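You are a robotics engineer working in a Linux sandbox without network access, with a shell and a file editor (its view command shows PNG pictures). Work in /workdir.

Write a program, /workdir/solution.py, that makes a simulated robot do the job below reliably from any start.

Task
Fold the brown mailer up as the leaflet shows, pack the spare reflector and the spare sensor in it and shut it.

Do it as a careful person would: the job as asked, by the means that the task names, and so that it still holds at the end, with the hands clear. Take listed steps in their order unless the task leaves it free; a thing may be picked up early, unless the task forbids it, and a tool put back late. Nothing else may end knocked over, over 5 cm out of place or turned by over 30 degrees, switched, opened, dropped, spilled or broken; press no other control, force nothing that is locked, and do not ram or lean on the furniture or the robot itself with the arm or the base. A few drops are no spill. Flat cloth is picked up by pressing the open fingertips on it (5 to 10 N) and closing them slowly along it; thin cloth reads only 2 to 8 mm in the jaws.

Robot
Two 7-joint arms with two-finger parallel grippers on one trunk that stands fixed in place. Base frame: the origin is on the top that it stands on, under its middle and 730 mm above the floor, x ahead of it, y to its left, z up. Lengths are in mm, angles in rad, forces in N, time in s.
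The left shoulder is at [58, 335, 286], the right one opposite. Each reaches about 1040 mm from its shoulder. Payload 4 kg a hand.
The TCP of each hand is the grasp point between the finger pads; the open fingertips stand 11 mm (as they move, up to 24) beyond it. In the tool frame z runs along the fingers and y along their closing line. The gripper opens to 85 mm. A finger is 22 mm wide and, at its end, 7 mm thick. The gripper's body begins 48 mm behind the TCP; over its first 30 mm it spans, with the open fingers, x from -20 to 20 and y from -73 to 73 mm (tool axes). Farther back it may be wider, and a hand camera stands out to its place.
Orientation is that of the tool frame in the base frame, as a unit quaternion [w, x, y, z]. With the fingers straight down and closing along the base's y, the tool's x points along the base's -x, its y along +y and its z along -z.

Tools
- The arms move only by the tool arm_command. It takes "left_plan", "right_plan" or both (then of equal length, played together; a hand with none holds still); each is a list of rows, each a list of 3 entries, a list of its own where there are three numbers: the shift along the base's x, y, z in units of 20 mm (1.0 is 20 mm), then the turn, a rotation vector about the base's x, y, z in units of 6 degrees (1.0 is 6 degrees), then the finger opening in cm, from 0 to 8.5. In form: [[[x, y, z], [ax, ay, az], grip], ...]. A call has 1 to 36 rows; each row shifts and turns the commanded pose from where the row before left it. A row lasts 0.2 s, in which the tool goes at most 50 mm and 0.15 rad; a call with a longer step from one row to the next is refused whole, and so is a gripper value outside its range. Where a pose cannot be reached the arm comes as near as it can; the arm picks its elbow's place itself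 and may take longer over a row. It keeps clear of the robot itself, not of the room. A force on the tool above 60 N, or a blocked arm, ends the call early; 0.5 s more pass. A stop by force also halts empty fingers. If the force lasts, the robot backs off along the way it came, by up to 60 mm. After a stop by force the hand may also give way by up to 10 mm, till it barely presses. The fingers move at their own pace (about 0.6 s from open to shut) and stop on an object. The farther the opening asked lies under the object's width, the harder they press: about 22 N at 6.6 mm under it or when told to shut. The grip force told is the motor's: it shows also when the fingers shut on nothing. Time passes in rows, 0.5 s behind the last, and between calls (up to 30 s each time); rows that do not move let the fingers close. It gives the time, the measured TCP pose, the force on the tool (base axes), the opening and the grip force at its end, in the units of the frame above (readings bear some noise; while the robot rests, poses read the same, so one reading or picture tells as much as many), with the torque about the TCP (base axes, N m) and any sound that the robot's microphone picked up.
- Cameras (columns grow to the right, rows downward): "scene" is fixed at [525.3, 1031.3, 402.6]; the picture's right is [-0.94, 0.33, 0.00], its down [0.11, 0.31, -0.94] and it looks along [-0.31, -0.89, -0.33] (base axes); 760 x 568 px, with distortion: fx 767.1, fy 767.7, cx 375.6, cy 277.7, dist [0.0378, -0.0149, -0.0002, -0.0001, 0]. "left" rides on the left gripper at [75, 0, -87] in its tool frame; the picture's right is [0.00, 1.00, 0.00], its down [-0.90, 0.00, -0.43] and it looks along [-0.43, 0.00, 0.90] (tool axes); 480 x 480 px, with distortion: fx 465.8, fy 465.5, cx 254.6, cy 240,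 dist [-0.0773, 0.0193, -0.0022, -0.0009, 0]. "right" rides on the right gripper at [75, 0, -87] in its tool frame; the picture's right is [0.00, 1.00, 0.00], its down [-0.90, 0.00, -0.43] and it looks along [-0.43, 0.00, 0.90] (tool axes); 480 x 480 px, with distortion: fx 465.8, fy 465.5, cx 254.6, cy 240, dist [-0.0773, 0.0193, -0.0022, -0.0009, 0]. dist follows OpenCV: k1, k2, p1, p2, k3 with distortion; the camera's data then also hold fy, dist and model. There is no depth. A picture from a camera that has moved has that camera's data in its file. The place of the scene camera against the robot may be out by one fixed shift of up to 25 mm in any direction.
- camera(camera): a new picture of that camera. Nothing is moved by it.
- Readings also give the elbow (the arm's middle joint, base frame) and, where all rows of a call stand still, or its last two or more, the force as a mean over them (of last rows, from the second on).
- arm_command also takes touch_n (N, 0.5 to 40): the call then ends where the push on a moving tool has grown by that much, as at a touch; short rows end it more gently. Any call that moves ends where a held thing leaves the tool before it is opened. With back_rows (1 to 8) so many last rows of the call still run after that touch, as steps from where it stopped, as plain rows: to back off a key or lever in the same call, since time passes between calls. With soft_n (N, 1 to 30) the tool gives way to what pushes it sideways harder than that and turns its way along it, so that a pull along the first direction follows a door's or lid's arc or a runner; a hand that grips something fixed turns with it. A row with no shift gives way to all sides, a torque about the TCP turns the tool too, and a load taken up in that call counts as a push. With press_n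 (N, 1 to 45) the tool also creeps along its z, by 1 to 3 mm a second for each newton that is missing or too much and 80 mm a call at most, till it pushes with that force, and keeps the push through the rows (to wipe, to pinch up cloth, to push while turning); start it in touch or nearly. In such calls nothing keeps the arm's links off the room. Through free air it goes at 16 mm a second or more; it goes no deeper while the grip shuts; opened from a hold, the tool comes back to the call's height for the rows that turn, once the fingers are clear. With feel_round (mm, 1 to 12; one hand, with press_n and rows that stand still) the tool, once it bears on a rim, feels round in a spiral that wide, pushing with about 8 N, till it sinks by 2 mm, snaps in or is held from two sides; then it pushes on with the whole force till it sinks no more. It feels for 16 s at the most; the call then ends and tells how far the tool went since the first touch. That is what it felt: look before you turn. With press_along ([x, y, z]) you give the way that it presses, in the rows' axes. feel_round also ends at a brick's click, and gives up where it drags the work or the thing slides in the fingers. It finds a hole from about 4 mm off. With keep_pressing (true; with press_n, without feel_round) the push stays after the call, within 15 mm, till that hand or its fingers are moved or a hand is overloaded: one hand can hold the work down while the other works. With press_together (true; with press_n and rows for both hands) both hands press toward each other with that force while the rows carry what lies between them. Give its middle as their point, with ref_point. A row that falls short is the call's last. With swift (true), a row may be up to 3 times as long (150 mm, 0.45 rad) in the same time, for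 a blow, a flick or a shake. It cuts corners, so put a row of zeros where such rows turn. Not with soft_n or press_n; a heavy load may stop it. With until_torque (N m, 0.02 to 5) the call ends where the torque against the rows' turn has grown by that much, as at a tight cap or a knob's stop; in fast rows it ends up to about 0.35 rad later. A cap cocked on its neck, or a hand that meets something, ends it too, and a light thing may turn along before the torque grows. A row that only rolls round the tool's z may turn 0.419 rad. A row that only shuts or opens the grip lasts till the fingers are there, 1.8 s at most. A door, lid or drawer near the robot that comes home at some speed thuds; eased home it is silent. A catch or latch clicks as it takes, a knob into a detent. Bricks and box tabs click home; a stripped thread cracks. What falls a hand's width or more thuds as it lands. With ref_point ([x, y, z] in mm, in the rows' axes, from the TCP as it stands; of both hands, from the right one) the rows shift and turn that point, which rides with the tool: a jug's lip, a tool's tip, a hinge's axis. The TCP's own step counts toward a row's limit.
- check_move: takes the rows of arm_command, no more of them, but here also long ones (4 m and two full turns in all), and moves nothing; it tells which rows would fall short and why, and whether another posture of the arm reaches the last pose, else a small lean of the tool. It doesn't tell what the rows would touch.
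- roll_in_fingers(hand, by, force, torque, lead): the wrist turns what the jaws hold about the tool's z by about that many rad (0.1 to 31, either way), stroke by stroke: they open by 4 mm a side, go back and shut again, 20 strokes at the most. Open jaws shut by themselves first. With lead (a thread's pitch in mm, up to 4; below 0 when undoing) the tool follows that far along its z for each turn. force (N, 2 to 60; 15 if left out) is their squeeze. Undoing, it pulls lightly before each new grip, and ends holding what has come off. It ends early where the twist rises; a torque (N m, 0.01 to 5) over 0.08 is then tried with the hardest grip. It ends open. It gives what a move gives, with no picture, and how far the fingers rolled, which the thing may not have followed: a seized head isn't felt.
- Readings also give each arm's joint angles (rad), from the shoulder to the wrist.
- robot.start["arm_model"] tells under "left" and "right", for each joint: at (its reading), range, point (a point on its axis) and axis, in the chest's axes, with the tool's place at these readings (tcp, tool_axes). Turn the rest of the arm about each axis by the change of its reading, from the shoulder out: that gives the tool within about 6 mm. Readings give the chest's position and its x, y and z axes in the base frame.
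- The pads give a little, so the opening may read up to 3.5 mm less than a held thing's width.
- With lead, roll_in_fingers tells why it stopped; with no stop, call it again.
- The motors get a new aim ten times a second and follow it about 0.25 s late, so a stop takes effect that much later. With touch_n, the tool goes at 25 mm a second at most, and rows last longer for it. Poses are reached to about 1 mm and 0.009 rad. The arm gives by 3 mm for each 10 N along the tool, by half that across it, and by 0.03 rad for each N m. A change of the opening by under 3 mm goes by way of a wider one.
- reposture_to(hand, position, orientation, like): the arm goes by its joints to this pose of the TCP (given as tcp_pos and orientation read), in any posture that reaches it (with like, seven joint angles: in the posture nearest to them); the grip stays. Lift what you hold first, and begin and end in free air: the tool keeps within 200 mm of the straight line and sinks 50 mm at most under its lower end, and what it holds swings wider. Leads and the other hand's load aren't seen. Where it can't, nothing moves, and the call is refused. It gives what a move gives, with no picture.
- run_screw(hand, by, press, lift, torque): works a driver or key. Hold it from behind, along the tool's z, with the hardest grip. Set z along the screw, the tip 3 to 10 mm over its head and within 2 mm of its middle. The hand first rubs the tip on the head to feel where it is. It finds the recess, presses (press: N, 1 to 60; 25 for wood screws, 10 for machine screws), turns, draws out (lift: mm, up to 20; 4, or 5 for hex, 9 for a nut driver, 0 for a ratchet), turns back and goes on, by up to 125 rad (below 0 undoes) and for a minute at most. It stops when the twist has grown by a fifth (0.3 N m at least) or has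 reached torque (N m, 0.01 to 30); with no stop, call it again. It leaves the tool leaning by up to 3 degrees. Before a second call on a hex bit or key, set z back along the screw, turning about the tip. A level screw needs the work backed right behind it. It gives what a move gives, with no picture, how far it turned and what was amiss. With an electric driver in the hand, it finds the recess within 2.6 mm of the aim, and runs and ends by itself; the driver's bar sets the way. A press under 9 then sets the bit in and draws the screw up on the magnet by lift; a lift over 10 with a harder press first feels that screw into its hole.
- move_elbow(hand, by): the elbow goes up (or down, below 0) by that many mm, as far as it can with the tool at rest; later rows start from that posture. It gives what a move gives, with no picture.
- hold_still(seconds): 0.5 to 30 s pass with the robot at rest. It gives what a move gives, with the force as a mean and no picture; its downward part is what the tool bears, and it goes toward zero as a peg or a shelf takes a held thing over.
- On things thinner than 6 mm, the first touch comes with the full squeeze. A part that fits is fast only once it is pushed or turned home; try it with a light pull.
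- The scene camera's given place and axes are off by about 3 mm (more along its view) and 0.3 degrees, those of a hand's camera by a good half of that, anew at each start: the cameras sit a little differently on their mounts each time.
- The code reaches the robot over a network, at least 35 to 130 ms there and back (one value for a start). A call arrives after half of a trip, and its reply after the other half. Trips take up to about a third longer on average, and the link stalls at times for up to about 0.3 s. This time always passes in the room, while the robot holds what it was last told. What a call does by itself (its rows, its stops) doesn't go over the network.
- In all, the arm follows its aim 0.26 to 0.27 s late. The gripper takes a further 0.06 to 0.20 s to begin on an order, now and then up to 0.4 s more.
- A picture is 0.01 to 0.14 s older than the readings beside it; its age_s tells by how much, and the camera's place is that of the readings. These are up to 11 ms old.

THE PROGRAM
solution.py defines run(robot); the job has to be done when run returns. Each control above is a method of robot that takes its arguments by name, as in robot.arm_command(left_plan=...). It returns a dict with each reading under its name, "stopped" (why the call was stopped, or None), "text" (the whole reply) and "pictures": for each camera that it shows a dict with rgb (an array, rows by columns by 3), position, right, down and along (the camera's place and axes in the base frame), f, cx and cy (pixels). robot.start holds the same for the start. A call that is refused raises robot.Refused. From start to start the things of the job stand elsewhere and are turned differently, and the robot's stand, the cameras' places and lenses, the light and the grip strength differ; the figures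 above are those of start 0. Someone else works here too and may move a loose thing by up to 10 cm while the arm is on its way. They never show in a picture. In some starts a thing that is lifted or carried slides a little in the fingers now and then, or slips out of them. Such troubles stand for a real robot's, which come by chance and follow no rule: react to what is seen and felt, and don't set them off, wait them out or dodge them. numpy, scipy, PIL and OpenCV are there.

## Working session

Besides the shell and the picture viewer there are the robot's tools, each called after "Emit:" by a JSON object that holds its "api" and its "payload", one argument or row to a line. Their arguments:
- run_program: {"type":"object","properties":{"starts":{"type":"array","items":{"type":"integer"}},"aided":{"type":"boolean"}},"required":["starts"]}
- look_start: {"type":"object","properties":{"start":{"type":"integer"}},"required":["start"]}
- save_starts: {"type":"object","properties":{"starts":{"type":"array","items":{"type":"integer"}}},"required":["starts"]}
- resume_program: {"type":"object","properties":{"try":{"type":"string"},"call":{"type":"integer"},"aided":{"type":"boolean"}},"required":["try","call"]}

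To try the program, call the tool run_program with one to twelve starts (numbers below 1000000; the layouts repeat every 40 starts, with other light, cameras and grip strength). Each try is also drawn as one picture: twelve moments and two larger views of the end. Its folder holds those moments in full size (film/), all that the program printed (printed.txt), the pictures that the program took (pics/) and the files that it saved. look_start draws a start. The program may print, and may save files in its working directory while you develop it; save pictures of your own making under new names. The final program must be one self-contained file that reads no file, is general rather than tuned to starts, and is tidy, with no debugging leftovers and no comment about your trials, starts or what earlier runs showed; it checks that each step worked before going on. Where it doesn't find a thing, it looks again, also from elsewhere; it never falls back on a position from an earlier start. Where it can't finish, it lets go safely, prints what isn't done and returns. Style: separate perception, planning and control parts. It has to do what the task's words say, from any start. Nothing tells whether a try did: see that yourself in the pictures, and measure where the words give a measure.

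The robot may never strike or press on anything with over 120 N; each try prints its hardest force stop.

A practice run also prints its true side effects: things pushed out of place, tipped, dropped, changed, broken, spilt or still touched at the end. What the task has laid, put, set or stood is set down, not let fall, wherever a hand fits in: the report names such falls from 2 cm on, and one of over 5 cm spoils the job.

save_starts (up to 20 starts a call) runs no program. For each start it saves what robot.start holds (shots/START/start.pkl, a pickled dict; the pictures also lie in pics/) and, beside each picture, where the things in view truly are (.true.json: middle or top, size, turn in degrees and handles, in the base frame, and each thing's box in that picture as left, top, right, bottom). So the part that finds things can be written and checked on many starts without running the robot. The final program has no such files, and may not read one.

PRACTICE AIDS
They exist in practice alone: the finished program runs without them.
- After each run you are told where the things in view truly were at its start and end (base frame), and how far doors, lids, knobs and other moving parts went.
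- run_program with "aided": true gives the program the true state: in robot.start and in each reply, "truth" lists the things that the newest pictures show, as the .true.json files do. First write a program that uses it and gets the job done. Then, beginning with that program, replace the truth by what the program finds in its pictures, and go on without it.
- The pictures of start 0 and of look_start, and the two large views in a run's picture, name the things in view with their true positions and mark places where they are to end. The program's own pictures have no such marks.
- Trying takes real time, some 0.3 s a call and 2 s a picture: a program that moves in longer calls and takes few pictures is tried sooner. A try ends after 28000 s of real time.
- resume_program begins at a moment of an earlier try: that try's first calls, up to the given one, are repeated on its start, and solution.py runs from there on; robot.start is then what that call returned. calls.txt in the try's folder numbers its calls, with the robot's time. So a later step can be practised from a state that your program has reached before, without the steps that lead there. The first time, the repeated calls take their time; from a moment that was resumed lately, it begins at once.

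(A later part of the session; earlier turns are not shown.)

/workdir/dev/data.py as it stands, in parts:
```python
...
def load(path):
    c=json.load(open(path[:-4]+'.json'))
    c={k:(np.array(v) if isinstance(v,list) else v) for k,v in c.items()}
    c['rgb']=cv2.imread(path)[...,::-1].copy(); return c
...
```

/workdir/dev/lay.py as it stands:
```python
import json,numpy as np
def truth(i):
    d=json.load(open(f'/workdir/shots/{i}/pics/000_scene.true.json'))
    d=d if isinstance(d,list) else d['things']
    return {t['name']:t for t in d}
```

Emit:
{"api": "run_program", "payload": {
  "starts": [29,10,69,45,52,60],
  "aided": true
}}

```text
start 29: the program ran to its end; ended at 701 s after 285 calls; force stops 0; side effects: none; picture: runs/069_start29/film.png
truly, at the start (base frame, mm): brown mailer middle [216.0, 4.0, 2.0], turned 61.0 degrees; spare reflector middle [256.0, 285.0, 9.0], turned -178.0 degrees; brown mailer inside top [212.0, 6.0, 3.0], turned 61.0 degrees; spare sensor middle [238.0, -290.0, 11.0], turned -83.0 degrees; brown mailer front wall middle [301.0, -44.0, 2.0], turned to 0.0 degrees (shut 90.0, open 0.0); brown mailer right inner wall middle [318.0, 186.0, 2.0], turned to 0.0 degrees (shut 90.0, open 0.0); brown mailer left front ear middle [234.0, -161.0, 2.0], turned to -0.0 degrees (shut 90.0, open 0.0); brown mailer right wall top middle [301.0, 156.0, 2.0], turned to 0.0 degrees (shut 90.0, open 0.0); brown mailer right front ear middle [366.0, 74.0, 2.0], turned to -0.0 degrees (shut 90.0, open 0.0); brown mailer right outer wall middle [284.0, 126.0, 2.0], turned to 0.0 degrees (shut 90.0, open 0.0); brown mailer right back ear middle [197.0, 169.0, 2.0], turned to 0.0 degrees (shut 90.0, open 0.0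); brown mailer left outer wall middle [147.0, -118.0, 2.0], turned to 0.0 degrees (shut 90.0, open 0.0); brown mailer left wall top middle [130.0, -149.0, 2.0], turned to 0.0 degrees (shut 90.0, open 0.0); brown mailer left inner wall middle [114.0, -179.0, 2.0], turned to 0.0 degrees (shut 90.0, open 0.0); brown mailer right lid wing middle [104.0, 205.0, 2.0], turned to 0.0 degrees (shut 90.0, open 0.0); brown mailer back wall middle [130.0, 52.0, 2.0], turned to -0.0 degrees (shut 90.0, open 0.0)
truly, at the end (base frame, mm): brown mailer middle [286.0, 1.0, 2.0], turned 90.0 degrees; brown mailer right wall top middle [286.0, 106.0, 64.0], turned to 91.9 degrees (shut 90.0, open 0.0); brown mailer left wall top middle [286.0, -104.0, 65.0], turned to 90.7 degrees (shut 90.0, open 0.0); brown mailer right front ear middle [324.0, 106.0, 33.0], turned to 89.6 degrees (shut 90.0, open 0.0); brown mailer left front ear middle [324.0, -104.0, 33.0], turned to 89.6 degrees (shut 90.0, open 0.0); brown mailer right outer wall middle [286.0, 109.0, 33.0], turned to 89.5 degrees (shut 90.0, open 0.0); brown mailer right lid wing middle [282.0, 98.0, 39.0], turned to 89.0 degrees (shut 90.0, open 0.0); brown mailer left outer wall middle [285.0, -108.0, 33.0], turned to 89.5 degrees (shut 90.0, open 0.0); brown mailer right inner wall middle [286.0, 102.0, 33.0], turned to 87.5 degrees (shut 90.0, open 0.0); brown mailer left lid wing middle [281.0, -97.0, 39.0], turned to 89.0 degrees (shut 90.0, open 0.0); brown mailer left inner wall middle [286.0, -101.0, 33.0], turned to 88.7 degrees (shut 90.0, open 0.0); brown mailer lid middle [281.0, 1.0, 62.0], turned to 95.4 degrees (shut 90.0, open 0.0); brown mailer front wall middle [354.0, 1.0, 33.0], turned to 86.8 degrees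 (shut 90.0, open 0.0); brown mailer tuck flap middle [347.0, 1.0, 32.0], turned to 83.6 degrees (shut 90.0, open 0.0); brown mailer back wall middle [217.0, 1.0, 33.0], turned to 86.6 degrees (shut 90.0, open 0.0)
truly, parts that move: brown mailer front wall turns from 90 (shut) to 0 (open) degrees: 0 at the start, 0 to 161.8 on the way, 86.8 at the end; brown mailer right inner wall turns from 90 (shut) to 0 (open) degrees: 0 at the start, 0 to 110.3 on the way, 87.5 at the end; brown mailer left front ear turns from 90 (shut) to 0 (open) degrees: -0 at the start, -78.9 to 166.9 on the way, 89.6 at the end; brown mailer right wall top turns from 90 (shut) to 0 (open) degrees: 0 at the start, 0 to 97.8 on the way, 91.9 at the end; brown mailer right front ear turns from 90 (shut) to 0 (open) degrees: -0 at the start, -78.9 to 165.2 on the way, 89.6 at the end; brown mailer right outer wall turns from 90 (shut) to 0 (open) degrees: 0 at the start, -0.1 to 90.4 on the way, 89.5 at the end; brown mailer right back ear turns from 90 (shut) to 0 (open) degrees: 0 at the start, 0 to 172 on the way, 89.6 at the end; brown mailer left outer wall turns from 90 (shut) to 0 (open) degrees: 0 at the start, -0.1 to 90.4 on the way, 89.5 at the end
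clear away: the sensor slipped out of the fingers
Done: the mailer is folded, packed and shut.

start 10: the program ran to its end; ended at 674 s after 267 calls; force stops 0; side effects: none; picture: runs/069_start10/film.png
truly, at the start (base frame, mm): brown mailer middle [227.0, -67.0, 2.0], turned 85.0 degrees; spare reflector middle [82.0, 166.0, 9.0], turned 148.0 degrees; brown mailer inside top [223.0, -67.0, 3.0], turned 85.0 degrees; spare sensor middle [171.0, -426.0, 11.0], turned 168.0 degrees; brown mailer front wall middle [324.0, -76.0, 2.0], turned to 0.0 degrees (shut 90.0, open 0.0); brown mailer left front ear middle [311.0, -210.0, 2.0], turned to -0.0 degrees (shut 90.0, open 0.0); brown mailer right front ear middle [335.0, 58.0, 2.0], turned to -0.0 degrees (shut 90.0, open 0.0); brown mailer left inner wall middle [208.0, -276.0, 2.0], turned to 0.0 degrees (shut 90.0, open 0.0); brown mailer left wall top middle [211.0, -242.0, 2.0], turned to 0.0 degrees (shut 90.0, open 0.0); brown mailer left outer wall middle [214.0, -207.0, 2.0], turned to 0.0 degrees (shut 90.0, open 0.0); lid middle [230.0, -810.0, 22.0], turned -90.0 degrees
truly, at the end (base frame, mm): brown mailer middle [278.0, 1.0, 2.0], turned 90.0 degrees; brown mailer right wall top middle [277.0, 107.0, 64.0], turned to 92.5 degrees (shut 90.0, open 0.0); brown mailer left wall top middle [278.0, -104.0, 64.0], turned to 91.5 degrees (shut 90.0, open 0.0); brown mailer right front ear middle [316.0, 107.0, 34.0], turned to 89.5 degrees (shut 90.0, open 0.0); brown mailer left front ear middle [317.0, -104.0, 34.0], turned to 89.5 degrees (shut 90.0, open 0.0); brown mailer right outer wall middle [277.0, 110.0, 33.0], turned to 89.5 degrees (shut 90.0, open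 0.0); brown mailer left outer wall middle [278.0, -107.0, 33.0], turned to 89.5 degrees (shut 90.0, open 0.0); brown mailer right lid wing middle [272.0, 99.0, 38.0], turned to 89.0 degrees (shut 90.0, open 0.0); brown mailer left lid wing middle [273.0, -96.0, 38.0], turned to 89.0 degrees (shut 90.0, open 0.0); brown mailer right inner wall middle [277.0, 103.0, 33.0], turned to 86.8 degrees (shut 90.0, open 0.0); brown mailer left inner wall middle [278.0, -100.0, 33.0], turned to 87.9 degrees (shut 90.0, open 0.0); brown mailer lid middle [272.0, 1.0, 62.0], turned to 95.8 degrees (shut 90.0, open 0.0); brown mailer front wall middle [347.0, 2.0, 33.0], turned to 85.1 degrees (shut 90.0, open 0.0); brown mailer tuck flap middle [339.0, 2.0, 32.0], turned to 83.1 degrees (shut 90.0, open 0.0); brown mailer back wall middle [209.0, 1.0, 33.0], turned to 86.2 degrees (shut 90.0, open 0.0)
truly, parts that move: brown mailer front wall turns from 90 (shut) to 0 (open) degrees: 0 at the start, 0 to 161.8 on the way, 85.1 at the end; brown mailer left front ear turns from 90 (shut) to 0 (open) degrees: -0 at the start, -78.8 to 166.9 on the way, 89.5 at the end; brown mailer right front ear turns from 90 (shut) to 0 (open) degrees: -0 at the start, -78.8 to 166.5 on the way, 89.5 at the end; brown mailer left inner wall turns from 90 (shut) to 0 (open) degrees: 0 at the start, 0 to 110.4 on the way, 87.9 at the end; brown mailer left wall top turns from 90 (shut) to 0 (open) degrees: 0 at the start, 0 to 94.1 on the way, 91.5 at the end; brown mailer left outer wall turns from 90 (shut) to 0 (open) degrees: 0 at the start, -0.1 to 90.4 on the way, 89.5 at the end; brown mailer left back ear turns from 90 (shut) to 0 (open) degrees: 0 at the start, 0 to 172 on the way, 89.5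 at the end; brown mailer right inner wall turns from 90 (shut) to 0 (open) degrees: 0 at the start, 0 to 101.7 on the way, 86.8 at the end
Done: the mailer is folded, packed and shut.

start 69: the program ran to its end; ended at 740 s after 300 calls; force stops 0; side effects: none; picture: runs/069_start69/film.png
truly, at the start (base frame, mm): brown mailer middle [216.0, 4.0, 2.0], turned 61.0 degrees; spare reflector middle [256.0, 285.0, 9.0], turned -178.0 degrees; brown mailer inside top [212.0, 6.0, 3.0], turned 61.0 degrees; spare sensor middle [238.0, -290.0, 11.0], turned -83.0 degrees; brown mailer right inner wall middle [318.0, 186.0, 2.0], turned to 0.0 degrees (shut 90.0, open 0.0); brown mailer right wall top middle [301.0, 156.0, 2.0], turned to 0.0 degrees (shut 90.0, open 0.0); brown mailer right front ear middle [366.0, 74.0, 2.0], turned to -0.0 degrees (shut 90.0, open 0.0); brown mailer right outer wall middle [284.0, 126.0, 2.0], turned to 0.0 degrees (shut 90.0, open 0.0); brown mailer right back ear middle [197.0, 169.0, 2.0], turned to 0.0 degrees (shut 90.0, open 0.0); brown mailer front wall middle [301.0, -44.0, 2.0], turned to 0.0 degrees (shut 90.0, open 0.0); brown mailer left front ear middle [234.0, -161.0, 2.0], turned to -0.0 degrees (shut 90.0, open 0.0); brown mailer right lid wing middle [104.0, 205.0, 2.0], turned to 0.0 degrees (shut 90.0, open 0.0); brown mailer back wall middle [130.0, 52.0, 2.0], turned to -0.0 degrees (shut 90.0, open 0.0)
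truly, at the end (base frame, mm): brown mailer middle [280.0, 1.0, 2.0], turned 91.0 degrees; brown mailer right wall top middle [278.0, 106.0, 64.0], turned to 92.5 degrees (shut 90.0, open 0.0); brown mailer left wall top middle [282.0, -104.0, 64.0], turned to 92.1 degrees (shut 90.0, open 0.0); brown mailer right front ear middle [316.0, 107.0, 33.0], turned to 89.6 degrees (shut 90.0, open 0.0); brown mailer left front ear middle [320.0, -103.0, 33.0], turned to 89.6 degrees (shut 90.0, open 0.0); brown mailer right outer wall middle [277.0, 110.0, 33.0], turned to 89.6 degrees (shut 90.0, open 0.0); brown mailer right lid wing middle [275.0, 98.0, 39.0], turned to 89.0 degrees (shut 90.0, open 0.0); brown mailer left outer wall middle [282.0, -107.0, 33.0], turned to 89.6 degrees (shut 90.0, open 0.0); brown mailer right inner wall middle [278.0, 103.0, 33.0], turned to 86.9 degrees (shut 90.0, open 0.0); brown mailer left lid wing middle [278.0, -96.0, 39.0], turned to 89.0 degrees (shut 90.0, open 0.0); brown mailer left inner wall middle [282.0, -100.0, 33.0], turned to 87.3 degrees (shut 90.0, open 0.0); brown mailer lid middle [276.0, 1.0, 62.0], turned to 94.0 degrees (shut 90.0, open 0.0); brown mailer front wall middle [348.0, 2.0, 33.0], turned to 87.1 degrees (shut 90.0, open 0.0); brown mailer tuck flap middle [342.0, 2.0, 32.0], turned to 85.2 degrees (shut 90.0, open 0.0); brown mailer back wall middle [212.0, 0.0, 33.0], turned to 88.0 degrees (shut 90.0, open 0.0)
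truly, parts that move: brown mailer right inner wall turns from 90 (shut) to 0 (open) degrees: 0 at the start, 0 to 109.2 on the way, 86.9 at the end; brown mailer right wall top turns from 90 (shut) to 0 (open) degrees: 0 at the start, 0 to 98 on the way, 92.5 at the end; brown mailer right front ear turns from 90 (shut) to 0 (open) degrees: -0 at the start, -78.8 to 167.5 on the way, 89.6 at the end; brown mailer right outer wall turns from 90 (shut) to 0 (open) degrees: 0 at the start, -0.1 to 90.4 on the way, 89.6 at the end; brown mailer right back ear turns from 90 (shut) to 0 (open) degrees: 0 at the start, 0 to 172 on the way, 89.6 at the end; brown mailer front wall turns from 90 (shut) to 0 (open) degrees: 0 at the start, 0 to 161.9 on the way, 87.1 at the end; brown mailer left front ear turns from 90 (shut) to 0 (open) degrees: -0 at the start, -78.8 to 168.4 on the way, 89.6 at the end; brown mailer right lid wing turns from 90 (shut) to 0 (open) degrees: 0 at the start, 0 to 96.8 on the way, 89 at the end
Done: the mailer is folded, packed and shut.

start 45: the program ran to its end; ended at 656 s after 266 calls; force stops 0; side effects: none; picture: runs/069_start45/film.png
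truly, at the start (base frame, mm): brown mailer middle [275.0, -140.0, 2.0], turned 80.0 degrees; spare reflector middle [343.0, 246.0, 9.0], turned 114.0 degrees; brown mailer inside top [271.0, -139.0, 3.0], turned 80.0 degrees; spare sensor middle [260.0, -510.0, 11.0], turned 31.0 degrees; brown mailer right front ear middle [395.0, -24.0, 2.0], turned to -0.0 degrees (shut 90.0, open 0.0); brown mailer right wall top middle [307.0, 32.0, 2.0], turned to 0.0 degrees (shut 90.0, open 0.0); brown mailer right outer wall middle [300.0, -2.0, 2.0], turned to 0.0 degrees (shut 90.0, open 0.0); brown mailer right inner wall middle [313.0, 66.0, 2.0], turned to 0.0 degrees (shut 90.0, open 0.0); brown mailer front wall middle [372.0, -157.0, 2.0], turned to 0.0 degrees (shut 90.0, open 0.0); brown mailer right back ear middle [204.0, 10.0, 2.0], turned to 0.0 degrees (shut 90.0, open 0.0); brown mailer back wall middle [179.0, -122.0, 2.0], turned to -0.0 degrees (shut 90.0, open 0.0); brown mailer right lid wing middle [104.0, 14.0, 2.0], turned to 0.0 degrees (shut 90.0, open 0.0); brown mailer left front ear middle [346.0, -290.0, 2.0], turned to -0.0 degrees (shut 90.0, open 0.0); brown mailer left outer wall middle [250.0, -277.0, 2.0], turned to 0.0 degrees (shut 90.0, open 0.0); lid middle [330.0, -860.0, 22.0], turned -90.0 degrees; brown mailer lid middle [84.0, -105.0, 2.0], turned to -0.0 degrees (shut 90.0, open 0.0)
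truly, at the end (base frame, mm): brown mailer middle [284.0, 2.0, 2.0], turned 91.0 degrees; brown mailer right wall top middle [283.0, 107.0, 64.0], turned to 91.3 degrees (shut 90.0, open 0.0); brown mailer left wall top middle [285.0, -103.0, 65.0], turned to 90.9 degrees (shut 90.0, open 0.0); brown mailer right front ear middle [322.0, 107.0, 34.0], turned to 89.6 degrees (shut 90.0, open 0.0); brown mailer left front ear middle [324.0, -103.0, 34.0], turned to 89.6 degrees (shut 90.0, open 0.0); brown mailer right outer wall middle [283.0, 110.0, 33.0], turned to 89.5 degrees (shut 90.0, open 0.0); brown mailer left outer wall middle [285.0, -107.0, 33.0], turned to 89.5 degrees (shut 90.0, open 0.0); brown mailer right lid wing middle [279.0, 99.0, 39.0], turned to 89.0 degrees (shut 90.0, open 0.0); brown mailer left lid wing middle [280.0, -96.0, 39.0], turned to 89.0 degrees (shut 90.0, open 0.0); brown mailer right inner wall middle [283.0, 103.0, 33.0], turned to 88.0 degrees (shut 90.0, open 0.0); brown mailer left inner wall middle [285.0, -100.0, 33.0], turned to 88.5 degrees (shut 90.0, open 0.0); brown mailer lid middle [279.0, 2.0, 62.0], turned to 95.6 degrees (shut 90.0, open 0.0); brown mailer front wall middle [353.0, 3.0, 33.0], turned to 86.6 degrees (shut 90.0, open 0.0); brown mailer tuck flap middle [345.0, 2.0, 32.0], turned to 83.4 degrees (shut 90.0, open 0.0); brown mailer back wall middle [216.0, 1.0, 33.0], turned to 86.4 degrees (shut 90.0, open 0.0)
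truly, parts that move: brown mailer right front ear turns from 90 (shut) to 0 (open) degrees: -0 at the start, -78.8 to 171.5 on the way, 89.6 at the end; brown mailer right wall top turns from 90 (shut) to 0 (open) degrees: 0 at the start, 0 to 94.8 on the way, 91.3 at the end; brown mailer right outer wall turns from 90 (shut) to 0 (open) degrees: 0 at the start, -0.1 to 90.4 on the way, 89.5 at the end; brown mailer right inner wall turns from 90 (shut) to 0 (open) degrees: 0 at the start, 0 to 110.4 on the way, 88 at the end; brown mailer front wall turns from 90 (shut) to 0 (open) degrees: 0 at the start, 0 to 161.9 on the way, 86.6 at the end; brown mailer right back ear turns from 90 (shut) to 0 (open) degrees: 0 at the start, 0 to 172 on the way, 89.6 at the end; brown mailer back wall turns from 90 (shut) to 0 (open) degrees: -0 at the start, -0.1 to 86.7 on the way, 86.4 at the end; brown mailer right lid wing turns from 90 (shut) to 0 (open) degrees: 0 at the start, 0 to 96.6 on the way, 89 at the end
Done: the mailer is folded, packed and shut.

start 52: the program ran to its end; ended at 709 s after 292 calls; force stops 0; side effects: none; picture: runs/069_start52/film.png
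truly, at the start (base frame, mm): brown mailer middle [229.0, -113.0, 2.0], turned 77.0 degrees; spare reflector middle [176.0, 210.0, 9.0], turned 5.0 degrees; brown mailer inside top [225.0, -112.0, 3.0], turned 77.0 degrees; spare sensor middle [216.0, -619.0, 11.0], turned -33.0 degrees; brown mailer right front ear middle [354.0, -3.0, 2.0], turned to -0.0 degrees (shut 90.0, open 0.0); brown mailer front wall middle [324.0, -135.0, 2.0], turned to 0.0 degrees (shut 90.0, open 0.0); brown mailer right outer wall middle [260.0, 24.0, 2.0], turned to 0.0 degrees (shut 90.0, open 0.0); brown mailer right wall top middle [268.0, 58.0, 2.0], turned to 0.0 degrees (shut 90.0, open 0.0); brown mailer right inner wall middle [276.0, 91.0, 2.0], turned to 0.0 degrees (shut 90.0, open 0.0); brown mailer right back ear middle [165.0, 41.0, 2.0], turned to 0.0 degrees (shut 90.0, open 0.0); brown mailer left front ear middle [292.0, -266.0, 2.0], turned to -0.0 degrees (shut 90.0, open 0.0); brown mailer back wall middle [133.0, -90.0, 2.0], turned to -0.0 degrees (shut 90.0, open 0.0); brown mailer left outer wall middle [197.0, -249.0, 2.0], turned to 0.0 degrees (shut 90.0, open 0.0); lid middle [280.0, -910.0, 22.0], turned -90.0 degrees; brown mailer left wall top middle [189.0, -283.0, 2.0], turned to 0.0 degrees (shut 90.0, open 0.0); brown mailer right lid wing middle [65.0, 49.0, 2.0], turned to 0.0 degrees (shut 90.0, open 0.0)
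truly, at the end (base frame, mm): brown mailer middle [284.0, 0.0, 2.0], turned 90.0 degrees; brown mailer right wall top middle [283.0, 105.0, 64.0], turned to 92.2 degrees (shut 90.0, open 0.0); brown mailer left wall top middle [284.0, -106.0, 64.0], turned to 91.2 degrees (shut 90.0, open 0.0); brown mailer right front ear middle [321.0, 105.0, 33.0], turned to 89.6 degrees (shut 90.0, open 0.0); brown mailer left front ear middle [322.0, -105.0, 33.0], turned to 89.6 degrees (shut 90.0, open 0.0); brown mailer right outer wall middle [283.0, 108.0, 33.0], turned to 89.5 degrees (shut 90.0, open 0.0); brown mailer right lid wing middle [279.0, 97.0, 39.0], turned to 89.0 degrees (shut 90.0, open 0.0); brown mailer left outer wall middle [284.0, -109.0, 33.0], turned to 89.5 degrees (shut 90.0, open 0.0); brown mailer right inner wall middle [283.0, 101.0, 33.0], turned to 87.2 degrees (shut 90.0, open 0.0); brown mailer left lid wing middle [280.0, -98.0, 39.0], turned to 89.0 degrees (shut 90.0, open 0.0); brown mailer left inner wall middle [284.0, -102.0, 33.0], turned to 88.2 degrees (shut 90.0, open 0.0); brown mailer lid middle [279.0, -1.0, 62.0], turned to 95.0 degrees (shut 90.0, open 0.0); brown mailer front wall middle [352.0, 0.0, 33.0], turned to 87.1 degrees (shut 90.0, open 0.0); brown mailer tuck flap middle [345.0, 0.0, 32.0], turned to 84.1 degrees (shut 90.0, open 0.0); brown mailer back wall middle [215.0, -1.0, 33.0], turned to 87.0 degrees (shut 90.0, open 0.0)
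truly, parts that move: brown mailer right front ear turns from 90 (shut) to 0 (open) degrees: -0 at the start, -78.9 to 171.3 on the way, 89.6 at the end; brown mailer front wall turns from 90 (shut) to 0 (open) degrees: 0 at the start, 0 to 162 on the way, 87.1 at the end; brown mailer right outer wall turns from 90 (shut) to 0 (open) degrees: 0 at the start, -0.1 to 90.4 on the way, 89.5 at the end; brown mailer right wall top turns from 90 (shut) to 0 (open) degrees: 0 at the start, 0 to 95.4 on the way, 92.2 at the end; brown mailer right inner wall turns from 90 (shut) to 0 (open) degrees: 0 at the start, 0 to 109.5 on the way, 87.2 at the end; brown mailer right back ear turns from 90 (shut) to 0 (open) degrees: 0 at the start, 0 to 172 on the way, 89.6 at the end; brown mailer left front ear turns from 90 (shut) to 0 (open) degrees: -0 at the start, -78.9 to 167.8 on the way, 89.6 at the end; brown mailer back wall turns from 90 (shut) to 0 (open) degrees: -0 at the start, -0.1 to 89.3 on the way, 87 at the end
clear away: the reflector slipped out of the fingers
Done: the mailer is folded, packed and shut.

start 60: the program ran to its end; ended at 687 s after 284 calls; force stops 0; side effects: none; picture: runs/069_start60/film.png
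truly, at the start (base frame, mm): brown mailer middle [222.0, -104.0, 2.0], turned 62.0 degrees; spare reflector middle [242.0, 184.0, 9.0], turned -63.0 degrees; brown mailer inside top [219.0, -103.0, 3.0], turned 62.0 degrees; spare sensor middle [252.0, -596.0, 11.0], turned -68.0 degrees; brown mailer right front ear middle [371.0, -31.0, 2.0], turned to -0.0 degrees (shut 90.0, open 0.0); leaflet middle [-145.0, -459.0, 133.0], turned 97.0 degrees; brown mailer right inner wall middle [321.0, 80.0, 2.0], turned to 0.0 degrees (shut 90.0, open 0.0); brown mailer right wall top middle [305.0, 50.0, 2.0], turned to 0.0 degrees (shut 90.0, open 0.0); lid middle [280.0, -860.0, 22.0], turned -90.0 degrees; brown mailer right outer wall middle [289.0, 19.0, 2.0], turned to 0.0 degrees (shut 90.0, open 0.0); brown mailer front wall middle [308.0, -151.0, 2.0], turned to 0.0 degrees (shut 90.0, open 0.0)
truly, at the end (base frame, mm): brown mailer middle [277.0, -3.0, 2.0], turned 90.0 degrees; brown mailer left wall top middle [278.0, -108.0, 64.0], turned to 91.4 degrees (shut 90.0, open 0.0); brown mailer right wall top middle [277.0, 103.0, 64.0], turned to 91.7 degrees (shut 90.0, open 0.0); brown mailer left front ear middle [316.0, -108.0, 34.0], turned to 89.5 degrees (shut 90.0, open 0.0); brown mailer right front ear middle [316.0, 103.0, 34.0], turned to 89.5 degrees (shut 90.0, open 0.0); brown mailer left outer wall middle [278.0, -111.0, 33.0], turned to 89.5 degrees (shut 90.0, open 0.0); brown mailer right outer wall middle [277.0, 106.0, 33.0], turned to 89.5 degrees (shut 90.0, open 0.0); brown mailer left lid wing middle [274.0, -100.0, 39.0], turned to 89.0 degrees (shut 90.0, open 0.0); brown mailer right lid wing middle [273.0, 95.0, 39.0], turned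 to 89.0 degrees (shut 90.0, open 0.0); brown mailer left inner wall middle [278.0, -104.0, 33.0], turned to 88.0 degrees (shut 90.0, open 0.0); brown mailer right inner wall middle [277.0, 99.0, 33.0], turned to 87.6 degrees (shut 90.0, open 0.0); brown mailer lid middle [273.0, -3.0, 62.0], turned to 94.6 degrees (shut 90.0, open 0.0); brown mailer front wall middle [346.0, -2.0, 33.0], turned to 86.2 degrees (shut 90.0, open 0.0); brown mailer tuck flap middle [339.0, -2.0, 32.0], turned to 84.5 degrees (shut 90.0, open 0.0); brown mailer back wall middle [210.0, -3.0, 33.0], turned to 87.4 degrees (shut 90.0, open 0.0)
truly, parts that move: brown mailer right front ear turns from 90 (shut) to 0 (open) degrees: -0 at the start, -78.8 to 169.2 on the way, 89.5 at the end; brown mailer right inner wall turns from 90 (shut) to 0 (open) degrees: 0 at the start, 0 to 107.6 on the way, 87.6 at the end; brown mailer right wall top turns from 90 (shut) to 0 (open) degrees: 0 at the start, 0 to 96.6 on the way, 91.7 at the end; brown mailer right outer wall turns from 90 (shut) to 0 (open) degrees: 0 at the start, -0.1 to 90.4 on the way, 89.5 at the end; brown mailer front wall turns from 90 (shut) to 0 (open) degrees: 0 at the start, 0 to 161.8 on the way, 86.2 at the end; brown mailer left front ear turns from 90 (shut) to 0 (open) degrees: -0 at the start, -78.8 to 166 on the way, 89.5 at the end; brown mailer left outer wall turns from 90 (shut) to 0 (open) degrees: 0 at the start, -0.1 to 90.4 on the way, 89.5 at the end; brown mailer left wall top turns from 90 (shut) to 0 (open) degrees: 0 at the start, 0 to 94 on the way, 91.4 at the end
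clear away: the reflector slipped out of the fingers
Done: the mailer is folded, packed and shut.
```

```bash
cd /workdir && cp -r src keep/src_069 && cp solution.py keep/solution_069.py && for r in runs/069_*; do echo $r; grep -n "FAILED" -B6 -A6 $r/log.txt | cut -c1-260; done
```

```text
runs/069_start10
runs/069_start29
43-#40 transfer:1349 r 236,-276,28 g67 sw-90 | 
44-#41 transfer:1350 r 236,-276,28 g42 sw-90 | 
45-#42 transfer:1356 r 274,-321,63 g34 sw-118 | stopped in row 22 (right hand): the held thing left the tool; the commanded pose is now the measured one
46-#43 hands_off:1216 r 274,-321,200 g34 sw-91 | 
47-#44 views_from:1238 r 354,-272,330 g85 | 
48-ITEM#45 find:1275 sensor [ 267.  -319.6] 0 [0.61] err [-0.5  0.5] 1 z11.0 t0
49:FAILED clear_away the sensor slipped out of the fingers
50-#46 go_home:1104 l 351,321,330 g61 EL42,379,702 sw49 | 
51-REPOSTURE left [420.1 249.4 330.4] sw-54 None
52-#48 attempt:1225 l 387,65,388 g85 sw-70 r 251,-178,390 g85 EL35,-377,703 | 
53-SEEN#50 attempt:1225 mis=0.013 215.8,3.7,60.7 F=1
54-STEP 3 the front wall call=50 clock=112
55-#51 go_home:1104 l 387,65,388 g85 sw-70 | 
runs/069_start45
runs/069_start52
31-#31 transfer:1349 l 182,208,27 g77 sw-103 | 
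32-#32 transfer:1350 l 182,208,27 g52 sw-103 | 
33-#33 transfer:1356 l 270,321,62 g43 sw-131 | stopped in row 10 (left hand): the held thing left the tool; the commanded pose is now the measured one
34-#34 hands_off:1216 l 268,323,198 g43 sw-93 | 
35-#35 views_from:1238 l 349,272,328 g85 | 
36-ITEM#36 find:1275 reflector [230.7 275.2] 2 [0.85] err [2.7 1.2] 0 z9.0 t0
37:FAILED clear_away the reflector slipped out of the fingers
38-#37 go_home:1104 l 349,272,329 g85 | 
39-REPOSTURE left [420.6 250.  329.7] sw-55 None
40-#39 go_home:1104 r 350,-320,327 e0,0,-3 g85 | 
41-REPOSTURE right [ 420.3 -249.8  330. ] sw-57 None
42-#41 attempt:1225 l 377,-4,389 g85 sw-76 r 314,-275,390 g85 | 
43-SEEN#43 attempt:1225 mis=0.004 229.4,-112.6,76.9 F=2
runs/069_start60
25-#25 transfer:1349 l 245,182,24 g77 | 
26-#26 transfer:1350 l 245,182,24 g52 | 
27-#27 transfer:1356 l 264,300,60 e-4,-20,-1 g43 | stopped in row 14 (left hand): the held thing left the tool; the commanded pose is now the measured one
28-#28 hands_off:1216 l 266,301,202 g43 | 
29-#29 views_from:1238 l 345,248,331 g85 | 
30-ITEM#30 find:1275 reflector [256.1 269.4] 167 [0.89] err [ 1.1 -2.6] 0 z9.0 t0
31:FAILED clear_away the reflector slipped out of the fingers
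32-#31 go_home:1104 r 351,-319,329 g85 | 
33-REPOSTURE right [ 420.4 -250.   329.4] sw-54 None
34-#33 attempt:1225 l 390,-32,391 g85 r 263,-286,392 g85 EL18,-425,697 sw91 | 
35-SEEN#35 attempt:1225 mis=0.007 222.3,-104.7,61.8 F=2
36-#36 go_home:1104 r 263,-286,392 g85 EL18,-425,697 sw91 | 
37-REPOSTURE right [ 419.9 -249.8  329.9] sw-55 None
runs/069_start69
```

```bash
cd /workdir && cat > dev/roll_stats.py <<'E'
import re,sys,glob
for r in sorted(sum((glob.glob(f'runs/{n}_start*') for n in sys.argv[1:]),[])):
    st={}; out=[]; first=None; seen=None; k=0
    for l in open(r+'/log.txt'):
        if l.startswith('SEEN'):
            m=re.search(r'mis=\S+ ([-\d.]+),([-\d.]+),([-\d.]+)',l); seen=tuple(map(float,m.groups()))
        if not l.startswith('#'): continue
        for a,b in re.findall(r'(\w+)=(-?\d+)',l.split('|')[1]): st[a]=int(b)
        m=re.match(r'#\d+ bend_wall_over:(\d+) (\w) (\S+)( e\S+)?( F\S+)?',l)
        if not m: continue
        n=int(m[1])
        if first is None: first=n
        s='r' if m[2]=='l' else 'l'; d=n-first
        f=lambda:f"{st.get(s+'O',0)}/{st.get(s+'T',0)}/{st.get(s+'I',0)}"
        if d==0: out.append(f"| {m[2]} F{st['F']} B{st['B']} dy={seen[1]-st.get('y',0):+.0f}")
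        if d==4: out.append(f"{f()} ->")
        if d==6: out.append(f"{f()}{m[5] or ''}")
    print(r[5:],' '.join(out[:6]))
E
python3 dev/roll_stats.py 069
```

```text
069_start10 | l F88 B90 dy=-1 79/5/42 -> 88/96/40 F-2,-5,11 | r F86 B85 dy=+0 76/5/45 -> 88/94/34 F-2,8,16
069_start29 | l F87 B90 dy=-1 80/4/40 -> 88/94/40 F-3,-4,13 | r F87 B86 dy=-2 78/5/43 -> 87/87/40 F-3,5,14
069_start45 | l F87 B87 dy=+1 78/5/44 -> 88/90/40 F0,-6,15 | r F87 B87 dy=-0 79/4/41 -> 88/91/41 F-2,4,12
069_start52 | l F88 B89 dy=+0 78/5/42 -> 88/91/40 F-3,-5,11 | r F88 B85 dy=-2 77/5/44 -> 87/88/41 F-3,5,13
069_start60 | l F88 B89 dy=-1 78/5/42 -> 88/93/39 F-1,-6,12 | r F88 B87 dy=-1 76/5/43 -> 86/85/37 F-2,5,16
069_start69 | l F87 B90 dy=+1 78/5/44 -> 88/94/40 F-1,-6,12 | r F87 B85 dy=-1 79/5/41 -> 88/93/41 F-2,6,15
```

```bash
cd /workdir && ls runs/067_start3 runs/068_start9 runs/040_start3 runs/040_start9 runs/040_start9/pics shots/3/pics; cat dev/model.py; cat dev/sheet.py
```

```text
runs/040_start3:
calls.txt
film
film.png
log.txt
pics
printed.txt
shots.jsonl
solution.py

runs/040_start9:
calls.txt
film
film.png
log.txt
pics
printed.txt
shots.jsonl
solution.py

runs/040_start9/pics:
000_left.json
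000_left.png
000_right.json
000_right.png
000_scene.json
000_scene.png
004_left.json
004_left.png
005_right.json
005_right.png
008_left.json
008_left.png
009_right.json
009_right.png
011_left.json
011_left.png
012_right.json
012_right.png
017_right.json
017_right.png
020_right.json
020_right.png
025_left.json
025_left.png
028_left.json
028_left.png

runs/067_start3:
pics

runs/068_start9:
pics

shots/3/pics:
000_left.json
000_left.png
000_left.true.json
000_right.json
000_right.png
000_right.true.json
000_scene.json
000_scene.png
000_scene.true.json
import numpy as np, cv2, pickle
from base import *
def mir(pts): return [(-a,b) for a,b in pts][::-1]
# panels in the flat blank frame: name:(parent,pivot,axis,outline)
PAN={'base':(None,None,None,[(-108,-66.5),(108,-66.5),(108,66.5),(-108,66.5)]),
 'F':('base',(0,-66.5),(-1,0),[(-105.5,-129.5),(105.5,-129.5),(105.5,-66.5),(-105.5,-66.5)]),
 'B':('base',(0,66.5),(1,0),[(-105.5,66.5),(105.5,66.5),(105.5,129.5),(-105.5,129.5)]),
 'Lid':('B',(0,129.5),(1,0),[(-97.5,129.5),(97.5,129.5),(97.5,259.5),(-97.5,259.5)]),
 'T':('Lid',(0,259.5),(1,0),[(-92.5,259.5),(92.5,259.5),(92.5,298),(87,310),(75,315.5),(-75,315.5),(-87,310),(-92.5,298)])}
for s,n in ((1,'r'),(-1,'l')):
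    m=lambda p:[(s*a,b) for a,b in p][::s]
    ear=[(104.5,69.5),(163,69.5),(167,73.5),(167,111.5),(142,125),(104.5,127.5)]
    PAN[n+'be']=('B',(s*104.5,0),(0,-s),m(ear))
    PAN[n+'fe']=('F',(s*104.5,0),(0,-s),m([(a,-b) for a,b in ear][::-1]))
    PAN[n+'O']=('base',(s*108,0),(0,-s),m([(108,-66.5),(114,-68),(171,-68),(171,68),(114,68),(108,66.5)]))
    PAN[n+'T']=(n+'O',(s*171,0),(0,-s),m([(171,-64),(178,-64),(178,64),(171,64)]))
    PAN[n+'I']=(n+'T',(s*178,0),(0,-s),m([(178,-64),(239,-61),(239,61),(178,64)]))
    PAN[n+'W']=('Lid',(s*96.5,0),(0,-s),m([(96.5,131),(104,132.5),(116,138.5),(126,148.5),(138,165.5),(151,186),(151,233),(96.5,252.5)]))
def panels(ang):
    T={}
    for n,(par,pv,ax,o) in PAN.items():
        if par is None: T[n]=(np.eye(3),np.zeros(3)); continue
        Rp,tp=T[par]; R=rv(A([*ax,0])*rad(ang.get(n,0))); c=A([*pv,1.5])
        T[n]=(Rp@R,tp+Rp@(c-R@c))
    return T
def boxpts(lo,hi,st):
    g=[np.linspace(a,b,max(2,int((b-a)/st)+1)) for a,b in zip(lo,hi)]
    P=np.stack(np.meshgrid(*g,indexing='ij'),-1).reshape(-1,3)
    return P[((P==lo)|(P==hi)).any(1)]
_hc={}
def hand(w):
    w=round(w)
    if w in _hc: return _hc[w]
    t=tipz(w); parts={'pad':[],'fing':[],'link':[]}
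    for s in(1,-1):
        S=A([1,s,1])
        parts['pad'].append(boxpts(A([-11,w/2,t-37.5]),A([11,w/2+7,t]),2.5)*S)
        parts['fing'].append(boxpts(A([-8,w/2+7,t-42]),A([8,w/2+13,t-6.5]),2.5)*S)
        a=w/85
        for (y0,z0,y1,z1,r,hx) in ((w/2+7,t-44,13,-81,6,19.5),(w/2+25,t-50,56+12*np.sqrt(a),-64-21*a,6,13),(w/2+7,t-44,w/2+25,t-50,5,8),(56+12*np.sqrt(a),-64-21*a,30,-87,7,10)):
            for k in np.linspace(0,1,14):
                h=hx if (hx<15 or k>0.3) else 13.5
                for an in np.arange(0,6.28,0.8):
                    for x in np.linspace(-h,h,7): parts['link'].append(A([[x,s*(y0+k*(y1-y0)+r*np.cos(an)),z0+k*(z1-z0)+r*np.sin(an)]]))
    parts={k:np.vstack(v) for k,v in parts.items()}
    an=np.arange(0,6.28,0.2)
    cyl=lambda r,z0,z1:np.vstack([np.stack([r*np.cos(an),r*np.sin(an),z+0*an],-1) for z in np.arange(z0,z1,-6.)])
    parts['body']=np.vstack([boxpts(A([-15,-22,-100.]),A([15,22,-48.]),5),boxpts(A([-20,-42,-100.]),A([20,42,-75.]),5),cyl(38,-100,-240),cyl(46,-240,-350),boxpts(A([-56,-16,-118.]),A([-30,16,-82.]),5)])
    parts['cam']=np.vstack([boxpts(A([66,-15,-114.]),A([98,15,-81.]),5),boxpts(A([38,-5,-124.]),A([70,5,-106.]),5),boxpts(A([37,-50,-168.]),A([80,50,-137.]),6)])
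    _hc[w]=parts; return parts
def polydist(o,Q):
    o=A(o,float); d=np.full(len(Q),1e9); ins=np.ones(len(Q),bool)
    for a,b in zip(o,np.roll(o,-1,0)):
        e=b-a; t=np.clip((Q-a)@e/(e@e),0,1); d=np.minimum(d,np.linalg.norm(Q-a-t[:,None]*e,axis=1))
        ins&=(e[0]*(Q[:,1]-a[1])-e[1]*(Q[:,0]-a[0]))>=0
    return np.where(ins,0,d)
def clear(p,R,w,ang,lim=6,skip=()):
    """p,R in box frame -> list of near (part,panel,dist)"""
    out=[]; T=panels(ang)
    for k,H in hand(w).items():
        W=H@R.T+p
        if W[:,2].min()<lim and (k,'table') not in skip: out.append((k,'table',round(W[:,2].min(),1)))
        for n,(Rp,tp) in T.items():
            if (k,n) in skip: continue
            L=(W-tp)@Rp; m=abs(L[:,2]-1.5)<lim+1.5
            if not m.any(): continue
            L=L[m]; d=np.hypot(polydist(PAN[n][3],L[:,:2]),L[:,2]-1.5).min()-1.5
            if d<lim: out.append((k,n,round(d,1)))
    return [(a,b,float(c)) for a,b,c in out]
from scipy.spatial import cKDTree
def handhand(a,b):
    f=lambda p,R,w:np.vstack(list(hand(w).values()))[::3]@R.T+p
    return cKDTree(f(*a)).query(f(*b))[0].min()
AM=pickle.load(open('/workdir/shots/0/start.pkl','rb'))['arm_model']
CH=A([0,0,285.9])
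def fk(h,q):
    m=AM[h]; R=np.eye(3); t=np.zeros(3); ax=[]; pt=[]
    for a,c,d in zip(A(m['axis']),A(m['point']),A(q)-m['at']):
        ax.append(R@a); pt.append(R@c+t+CH); Q=rv(unit(a)*d); t=t+R@(c-Q@c); R=R@Q
    return R@m['tcp']+t+CH,R@A(m['tool_axes']),A(ax),A(pt)
def ik(h,p,R,q,it=40):
    q=A(q,float); lo,hi=A(AM[h]['range']).T
    for i in range(it):
        p0,R0,ax,pt=fk(h,q); e=np.r_[(p-p0)/300,lg(R@R0.T)]
        if np.linalg.norm(e)<1e-4: break
        J=np.vstack([np.cross(ax,p0-pt).T/300,ax.T]); W=np.ones(7)
        for k in range(2):
            dq=W*((J*W).T@np.linalg.solve((J*W)@(J*W).T+1e-4*np.eye(6),e*min(1,0.3/np.linalg.norm(e))))
            W[((q+dq>hi)&(dq>0))|((q+dq<lo)&(dq<0))]=1e-3
        q=np.clip(q+dq,lo,hi)
    return q,np.linalg.norm(e)*300
def wrist(h,p,R): return np.linalg.norm(p-309.5*R[:,2]-[60,330 if h=='left' else -330,286])
def draw(ang,hands,views=((1,-1,.8),(0,-1,.05),(1,0,.05),(0,-.01,1)),s=1.1,c=(0,20,100),size=480):
    ims=[]; T=panels(ang)
    for d in views:
        d=unit(d); r=unit(np.cross(EZ,d)); u=np.cross(d,r); im=np.full((size,size,3),255,np.uint8)
        pr=lambda P:np.stack([size/2+s*(P-c)@r,size/2-s*(P-c)@u],-1).astype(np.int32)
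        L=[(n,np.c_[A(PAN[n][3]),np.full(len(PAN[n][3]),1.5)]@R.T+t) for n,(R,t) in T.items()]
        for n,P in sorted(L,key=lambda x:x[1].mean(0)@d): cv2.fillPoly(im,[pr(P)],(150,200,230))
        for n,P in L: cv2.polylines(im,[pr(P)],True,(0,60,120))
        for (p,R,w),col in zip(hands,((200,0,0),(0,130,0),(0,0,200),(150,0,150))*3):
            q=pr(np.vstack(list(hand(w).values()))@R.T+p); q=q[((q>=0)&(q<size)).all(1)]; im[q[:,1],q[:,0]]=col
        ims.append(im)
    return np.hstack(ims)
import sys,glob,cv2,numpy as np
def sheet(files,out,cols=4,size=360):
    ims=[]
    for f in files:
        im=cv2.imread(f) if isinstance(f,str) else f
        h,w=im.shape[:2]; k=size/max(h,w); im=cv2.resize(im,(int(w*k),int(h*k)),interpolation=cv2.INTER_AREA)
        c=np.zeros((size,size,3),np.uint8); c[:im.shape[0],:im.shape[1]]=im
        if isinstance(f,str): cv2.putText(c,f.split('/')[-1][:-4],(3,14),0,0.45,(0,255,255),1)
        ims.append(c)
    while len(ims)%cols: ims.append(ims[0]*0)
    cv2.imwrite(out,np.vstack([np.hstack(ims[i:i+cols]) for i in range(0,len(ims),cols)]))
if __name__=='__main__':
    sheet(sys.argv[3:],'/workdir/pics/a.png',int(sys.argv[1]),int(sys.argv[2]))
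```

```bash
cd /workdir && python3 dev/sheet.py 2 700 shots/3/pics/000_scene.png shots/9/pics/000_scene.png runs/040_start3/film.png runs/040_start9/film.png; python3 - <<'E'
import sys; sys.path.insert(0,'dev')
from lay import truth
import json
for n in (3,9):
    for f in ('scene','left','right'):
        d=json.load(open(f'shots/{n}/pics/000_{f}.true.json')); d=d if isinstance(d,list) else d['things']
        print(n,f,[(t['name'],t['centre'],t['yaw'],t.get('size')) for t in d if not t['name'].startswith('brown mailer ')])
E
```

```text
3 scene [('brown mailer', [177.0, 94.0, 2.0], -115.0, [216.0, 133.0, 3.0]), ('spare reflector', [163.0, -202.0, 9.0], -124.0, [82.0, 52.0, 18.0]), ('spare sensor', [313.0, 363.0, 11.0], -155.0, [82.0, 42.0, 21.0]), ('leaflet', [496.0, 413.0, 133.0], -88.0, [420.0, 193.0, 265.0])]
3 left [('brown mailer', [177.0, 94.0, 2.0], -115.0, [216.0, 133.0, 3.0]), ('spare reflector', [163.0, -202.0, 9.0], -124.0, [82.0, 52.0, 18.0]), ('spare sensor', [313.0, 363.0, 11.0], -155.0, [82.0, 42.0, 21.0]), ('leaflet', [496.0, 413.0, 133.0], -88.0, [420.0, 193.0, 265.0])]
3 right [('brown mailer', [177.0, 94.0, 2.0], -115.0, [216.0, 133.0, 3.0]), ('spare reflector', [163.0, -202.0, 9.0], -124.0, [82.0, 52.0, 18.0]), ('spare sensor', [313.0, 363.0, 11.0], -155.0, [82.0, 42.0, 21.0]), ('leaflet', [496.0, 413.0, 133.0], -88.0, [420.0, 193.0, 265.0])]
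9 scene [('brown mailer', [130.0, -121.0, 2.0], -91.0, [216.0, 133.0, 3.0]), ('spare reflector', [82.0, -558.0, 9.0], 98.0, [82.0, 52.0, 18.0]), ('spare sensor', [257.0, 226.0, 11.0], 43.0, [82.0, 42.0, 21.0]), ('leaflet', [473.0, 209.0, 133.0], -82.0, [420.0, 193.0, 265.0]), ('rusty roller', [165.0, -934.0, 28.0], -90.0, [40.0, 200.0, 40.0]), ('roller cradle', [165.0, -970.0, 10.0], -90.0, [150.0, 140.0, 20.0])]
9 left [('brown mailer', [130.0, -121.0, 2.0], -91.0, [216.0, 133.0, 3.0]), ('spare reflector', [82.0, -558.0, 9.0], 98.0, [82.0, 52.0, 18.0]), ('spare sensor', [257.0, 226.0, 11.0], 43.0, [82.0, 42.0, 21.0]), ('leaflet', [473.0, 209.0, 133.0], -82.0, [420.0, 193.0, 265.0]), ('rusty roller', [165.0, -934.0, 28.0], -90.0, [40.0, 200.0, 40.0]), ('roller cradle', [165.0, -970.0, 10.0], -90.0, [150.0, 140.0, 20.0])]
9 right [('brown mailer', [130.0, -121.0, 2.0], -91.0, [216.0, 133.0, 3.0]), ('spare reflector', [82.0, -558.0, 9.0], 98.0, [82.0, 52.0, 18.0]), ('spare sensor', [257.0, 226.0, 11.0], 43.0, [82.0, 42.0, 21.0]), ('leaflet', [473.0, 209.0, 133.0], -82.0, [420.0, 193.0, 265.0]), ('rusty roller', [165.0, -934.0, 28.0], -90.0, [40.0, 200.0, 40.0]), ('roller cradle', [165.0, -970.0, 10.0], -90.0, [150.0, 140.0, 20.0])]
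```

View /workdir/pics/a.png

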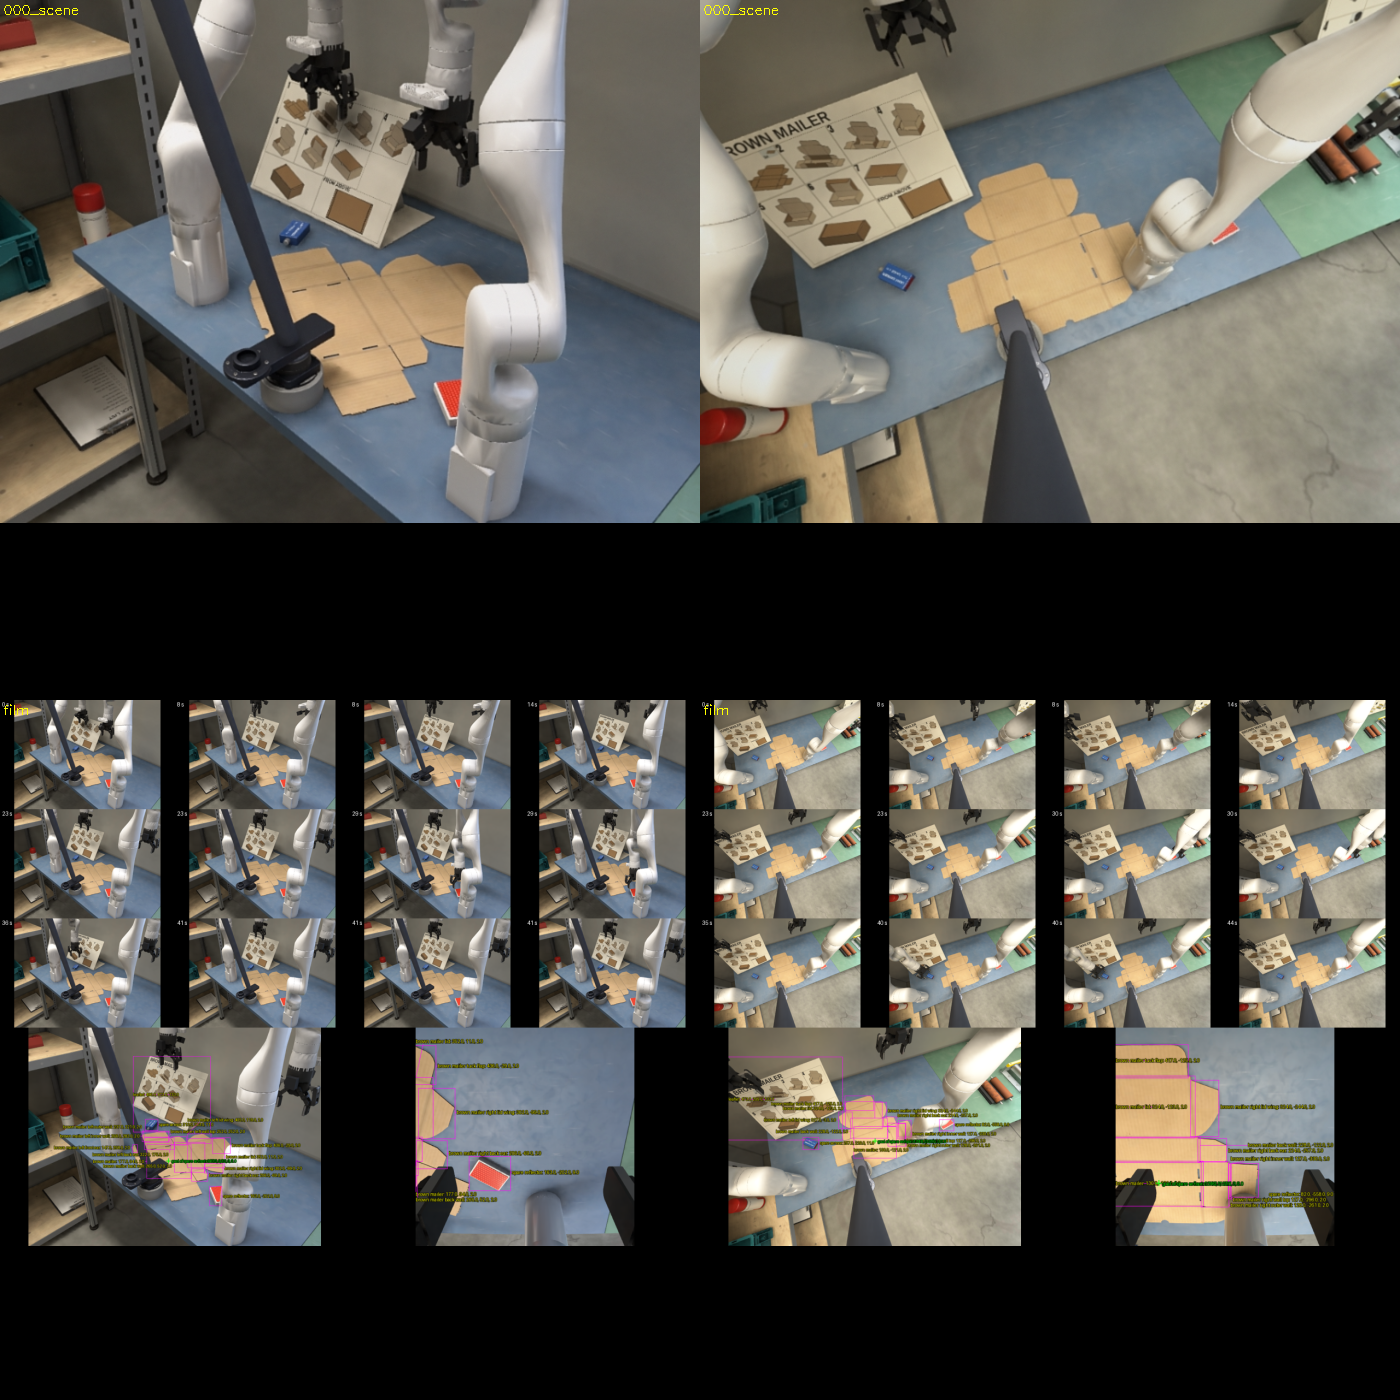

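```bash
cd /workdir && python3 - <<'E'
import json,glob,re
import numpy as np
for n in range(40):
    T={}
    for f in glob.glob(f'shots/{n}/pics/*.true.json'):
        d=json.load(open(f)); d=d if isinstance(d,list) else d['things']
        for t in d: T[t['name']]=t
    m=T.get('brown mailer'); l=T.get('leaflet')
    if l: print(n,'M',m['centre'][:2],m['yaw'],'L',l['centre'][:2],l['yaw'],'rel',np.array(l['centre'][:2])-m['centre'][:2],[(k,t['centre'][:2]) for k,t in T.items() if not k.startswith(('brown','spare','leaflet'))])
E
```

```text
3 M [177.0, 94.0] -115.0 L [496.0, 413.0] -88.0 rel [319. 319.] []
5 M [275.0, -140.0] 80.0 L [-124.0, -465.0] 88.0 rel [-399. -325.] [('lid', [330.0, -860.0]), ('penetrating oil can', [330.0, -860.0]), ('dustpan', [470.0, -950.0])]
8 M [229.0, -67.0] 81.0 L [-127.0, -454.0] 94.0 rel [-356. -387.] [('lid', [280.0, -860.0]), ('penetrating oil can', [280.0, -860.0]), ('dustpan', [420.0, -950.0])]
9 M [130.0, -121.0] -91.0 L [473.0, 209.0] -82.0 rel [343. 330.] [('rusty roller', [165.0, -934.0]), ('roller cradle', [165.0, -970.0])]
12 M [229.0, -113.0] 77.0 L [-171.0, -509.0] 89.0 rel [-400. -396.] [('lid', [280.0, -910.0])]
20 M [222.0, -104.0] 62.0 L [-145.0, -459.0] 97.0 rel [-367. -355.] [('lid', [280.0, -860.0]), ('penetrating oil can', [280.0, -860.0]), ('dustpan', [420.0, -950.0])]
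```

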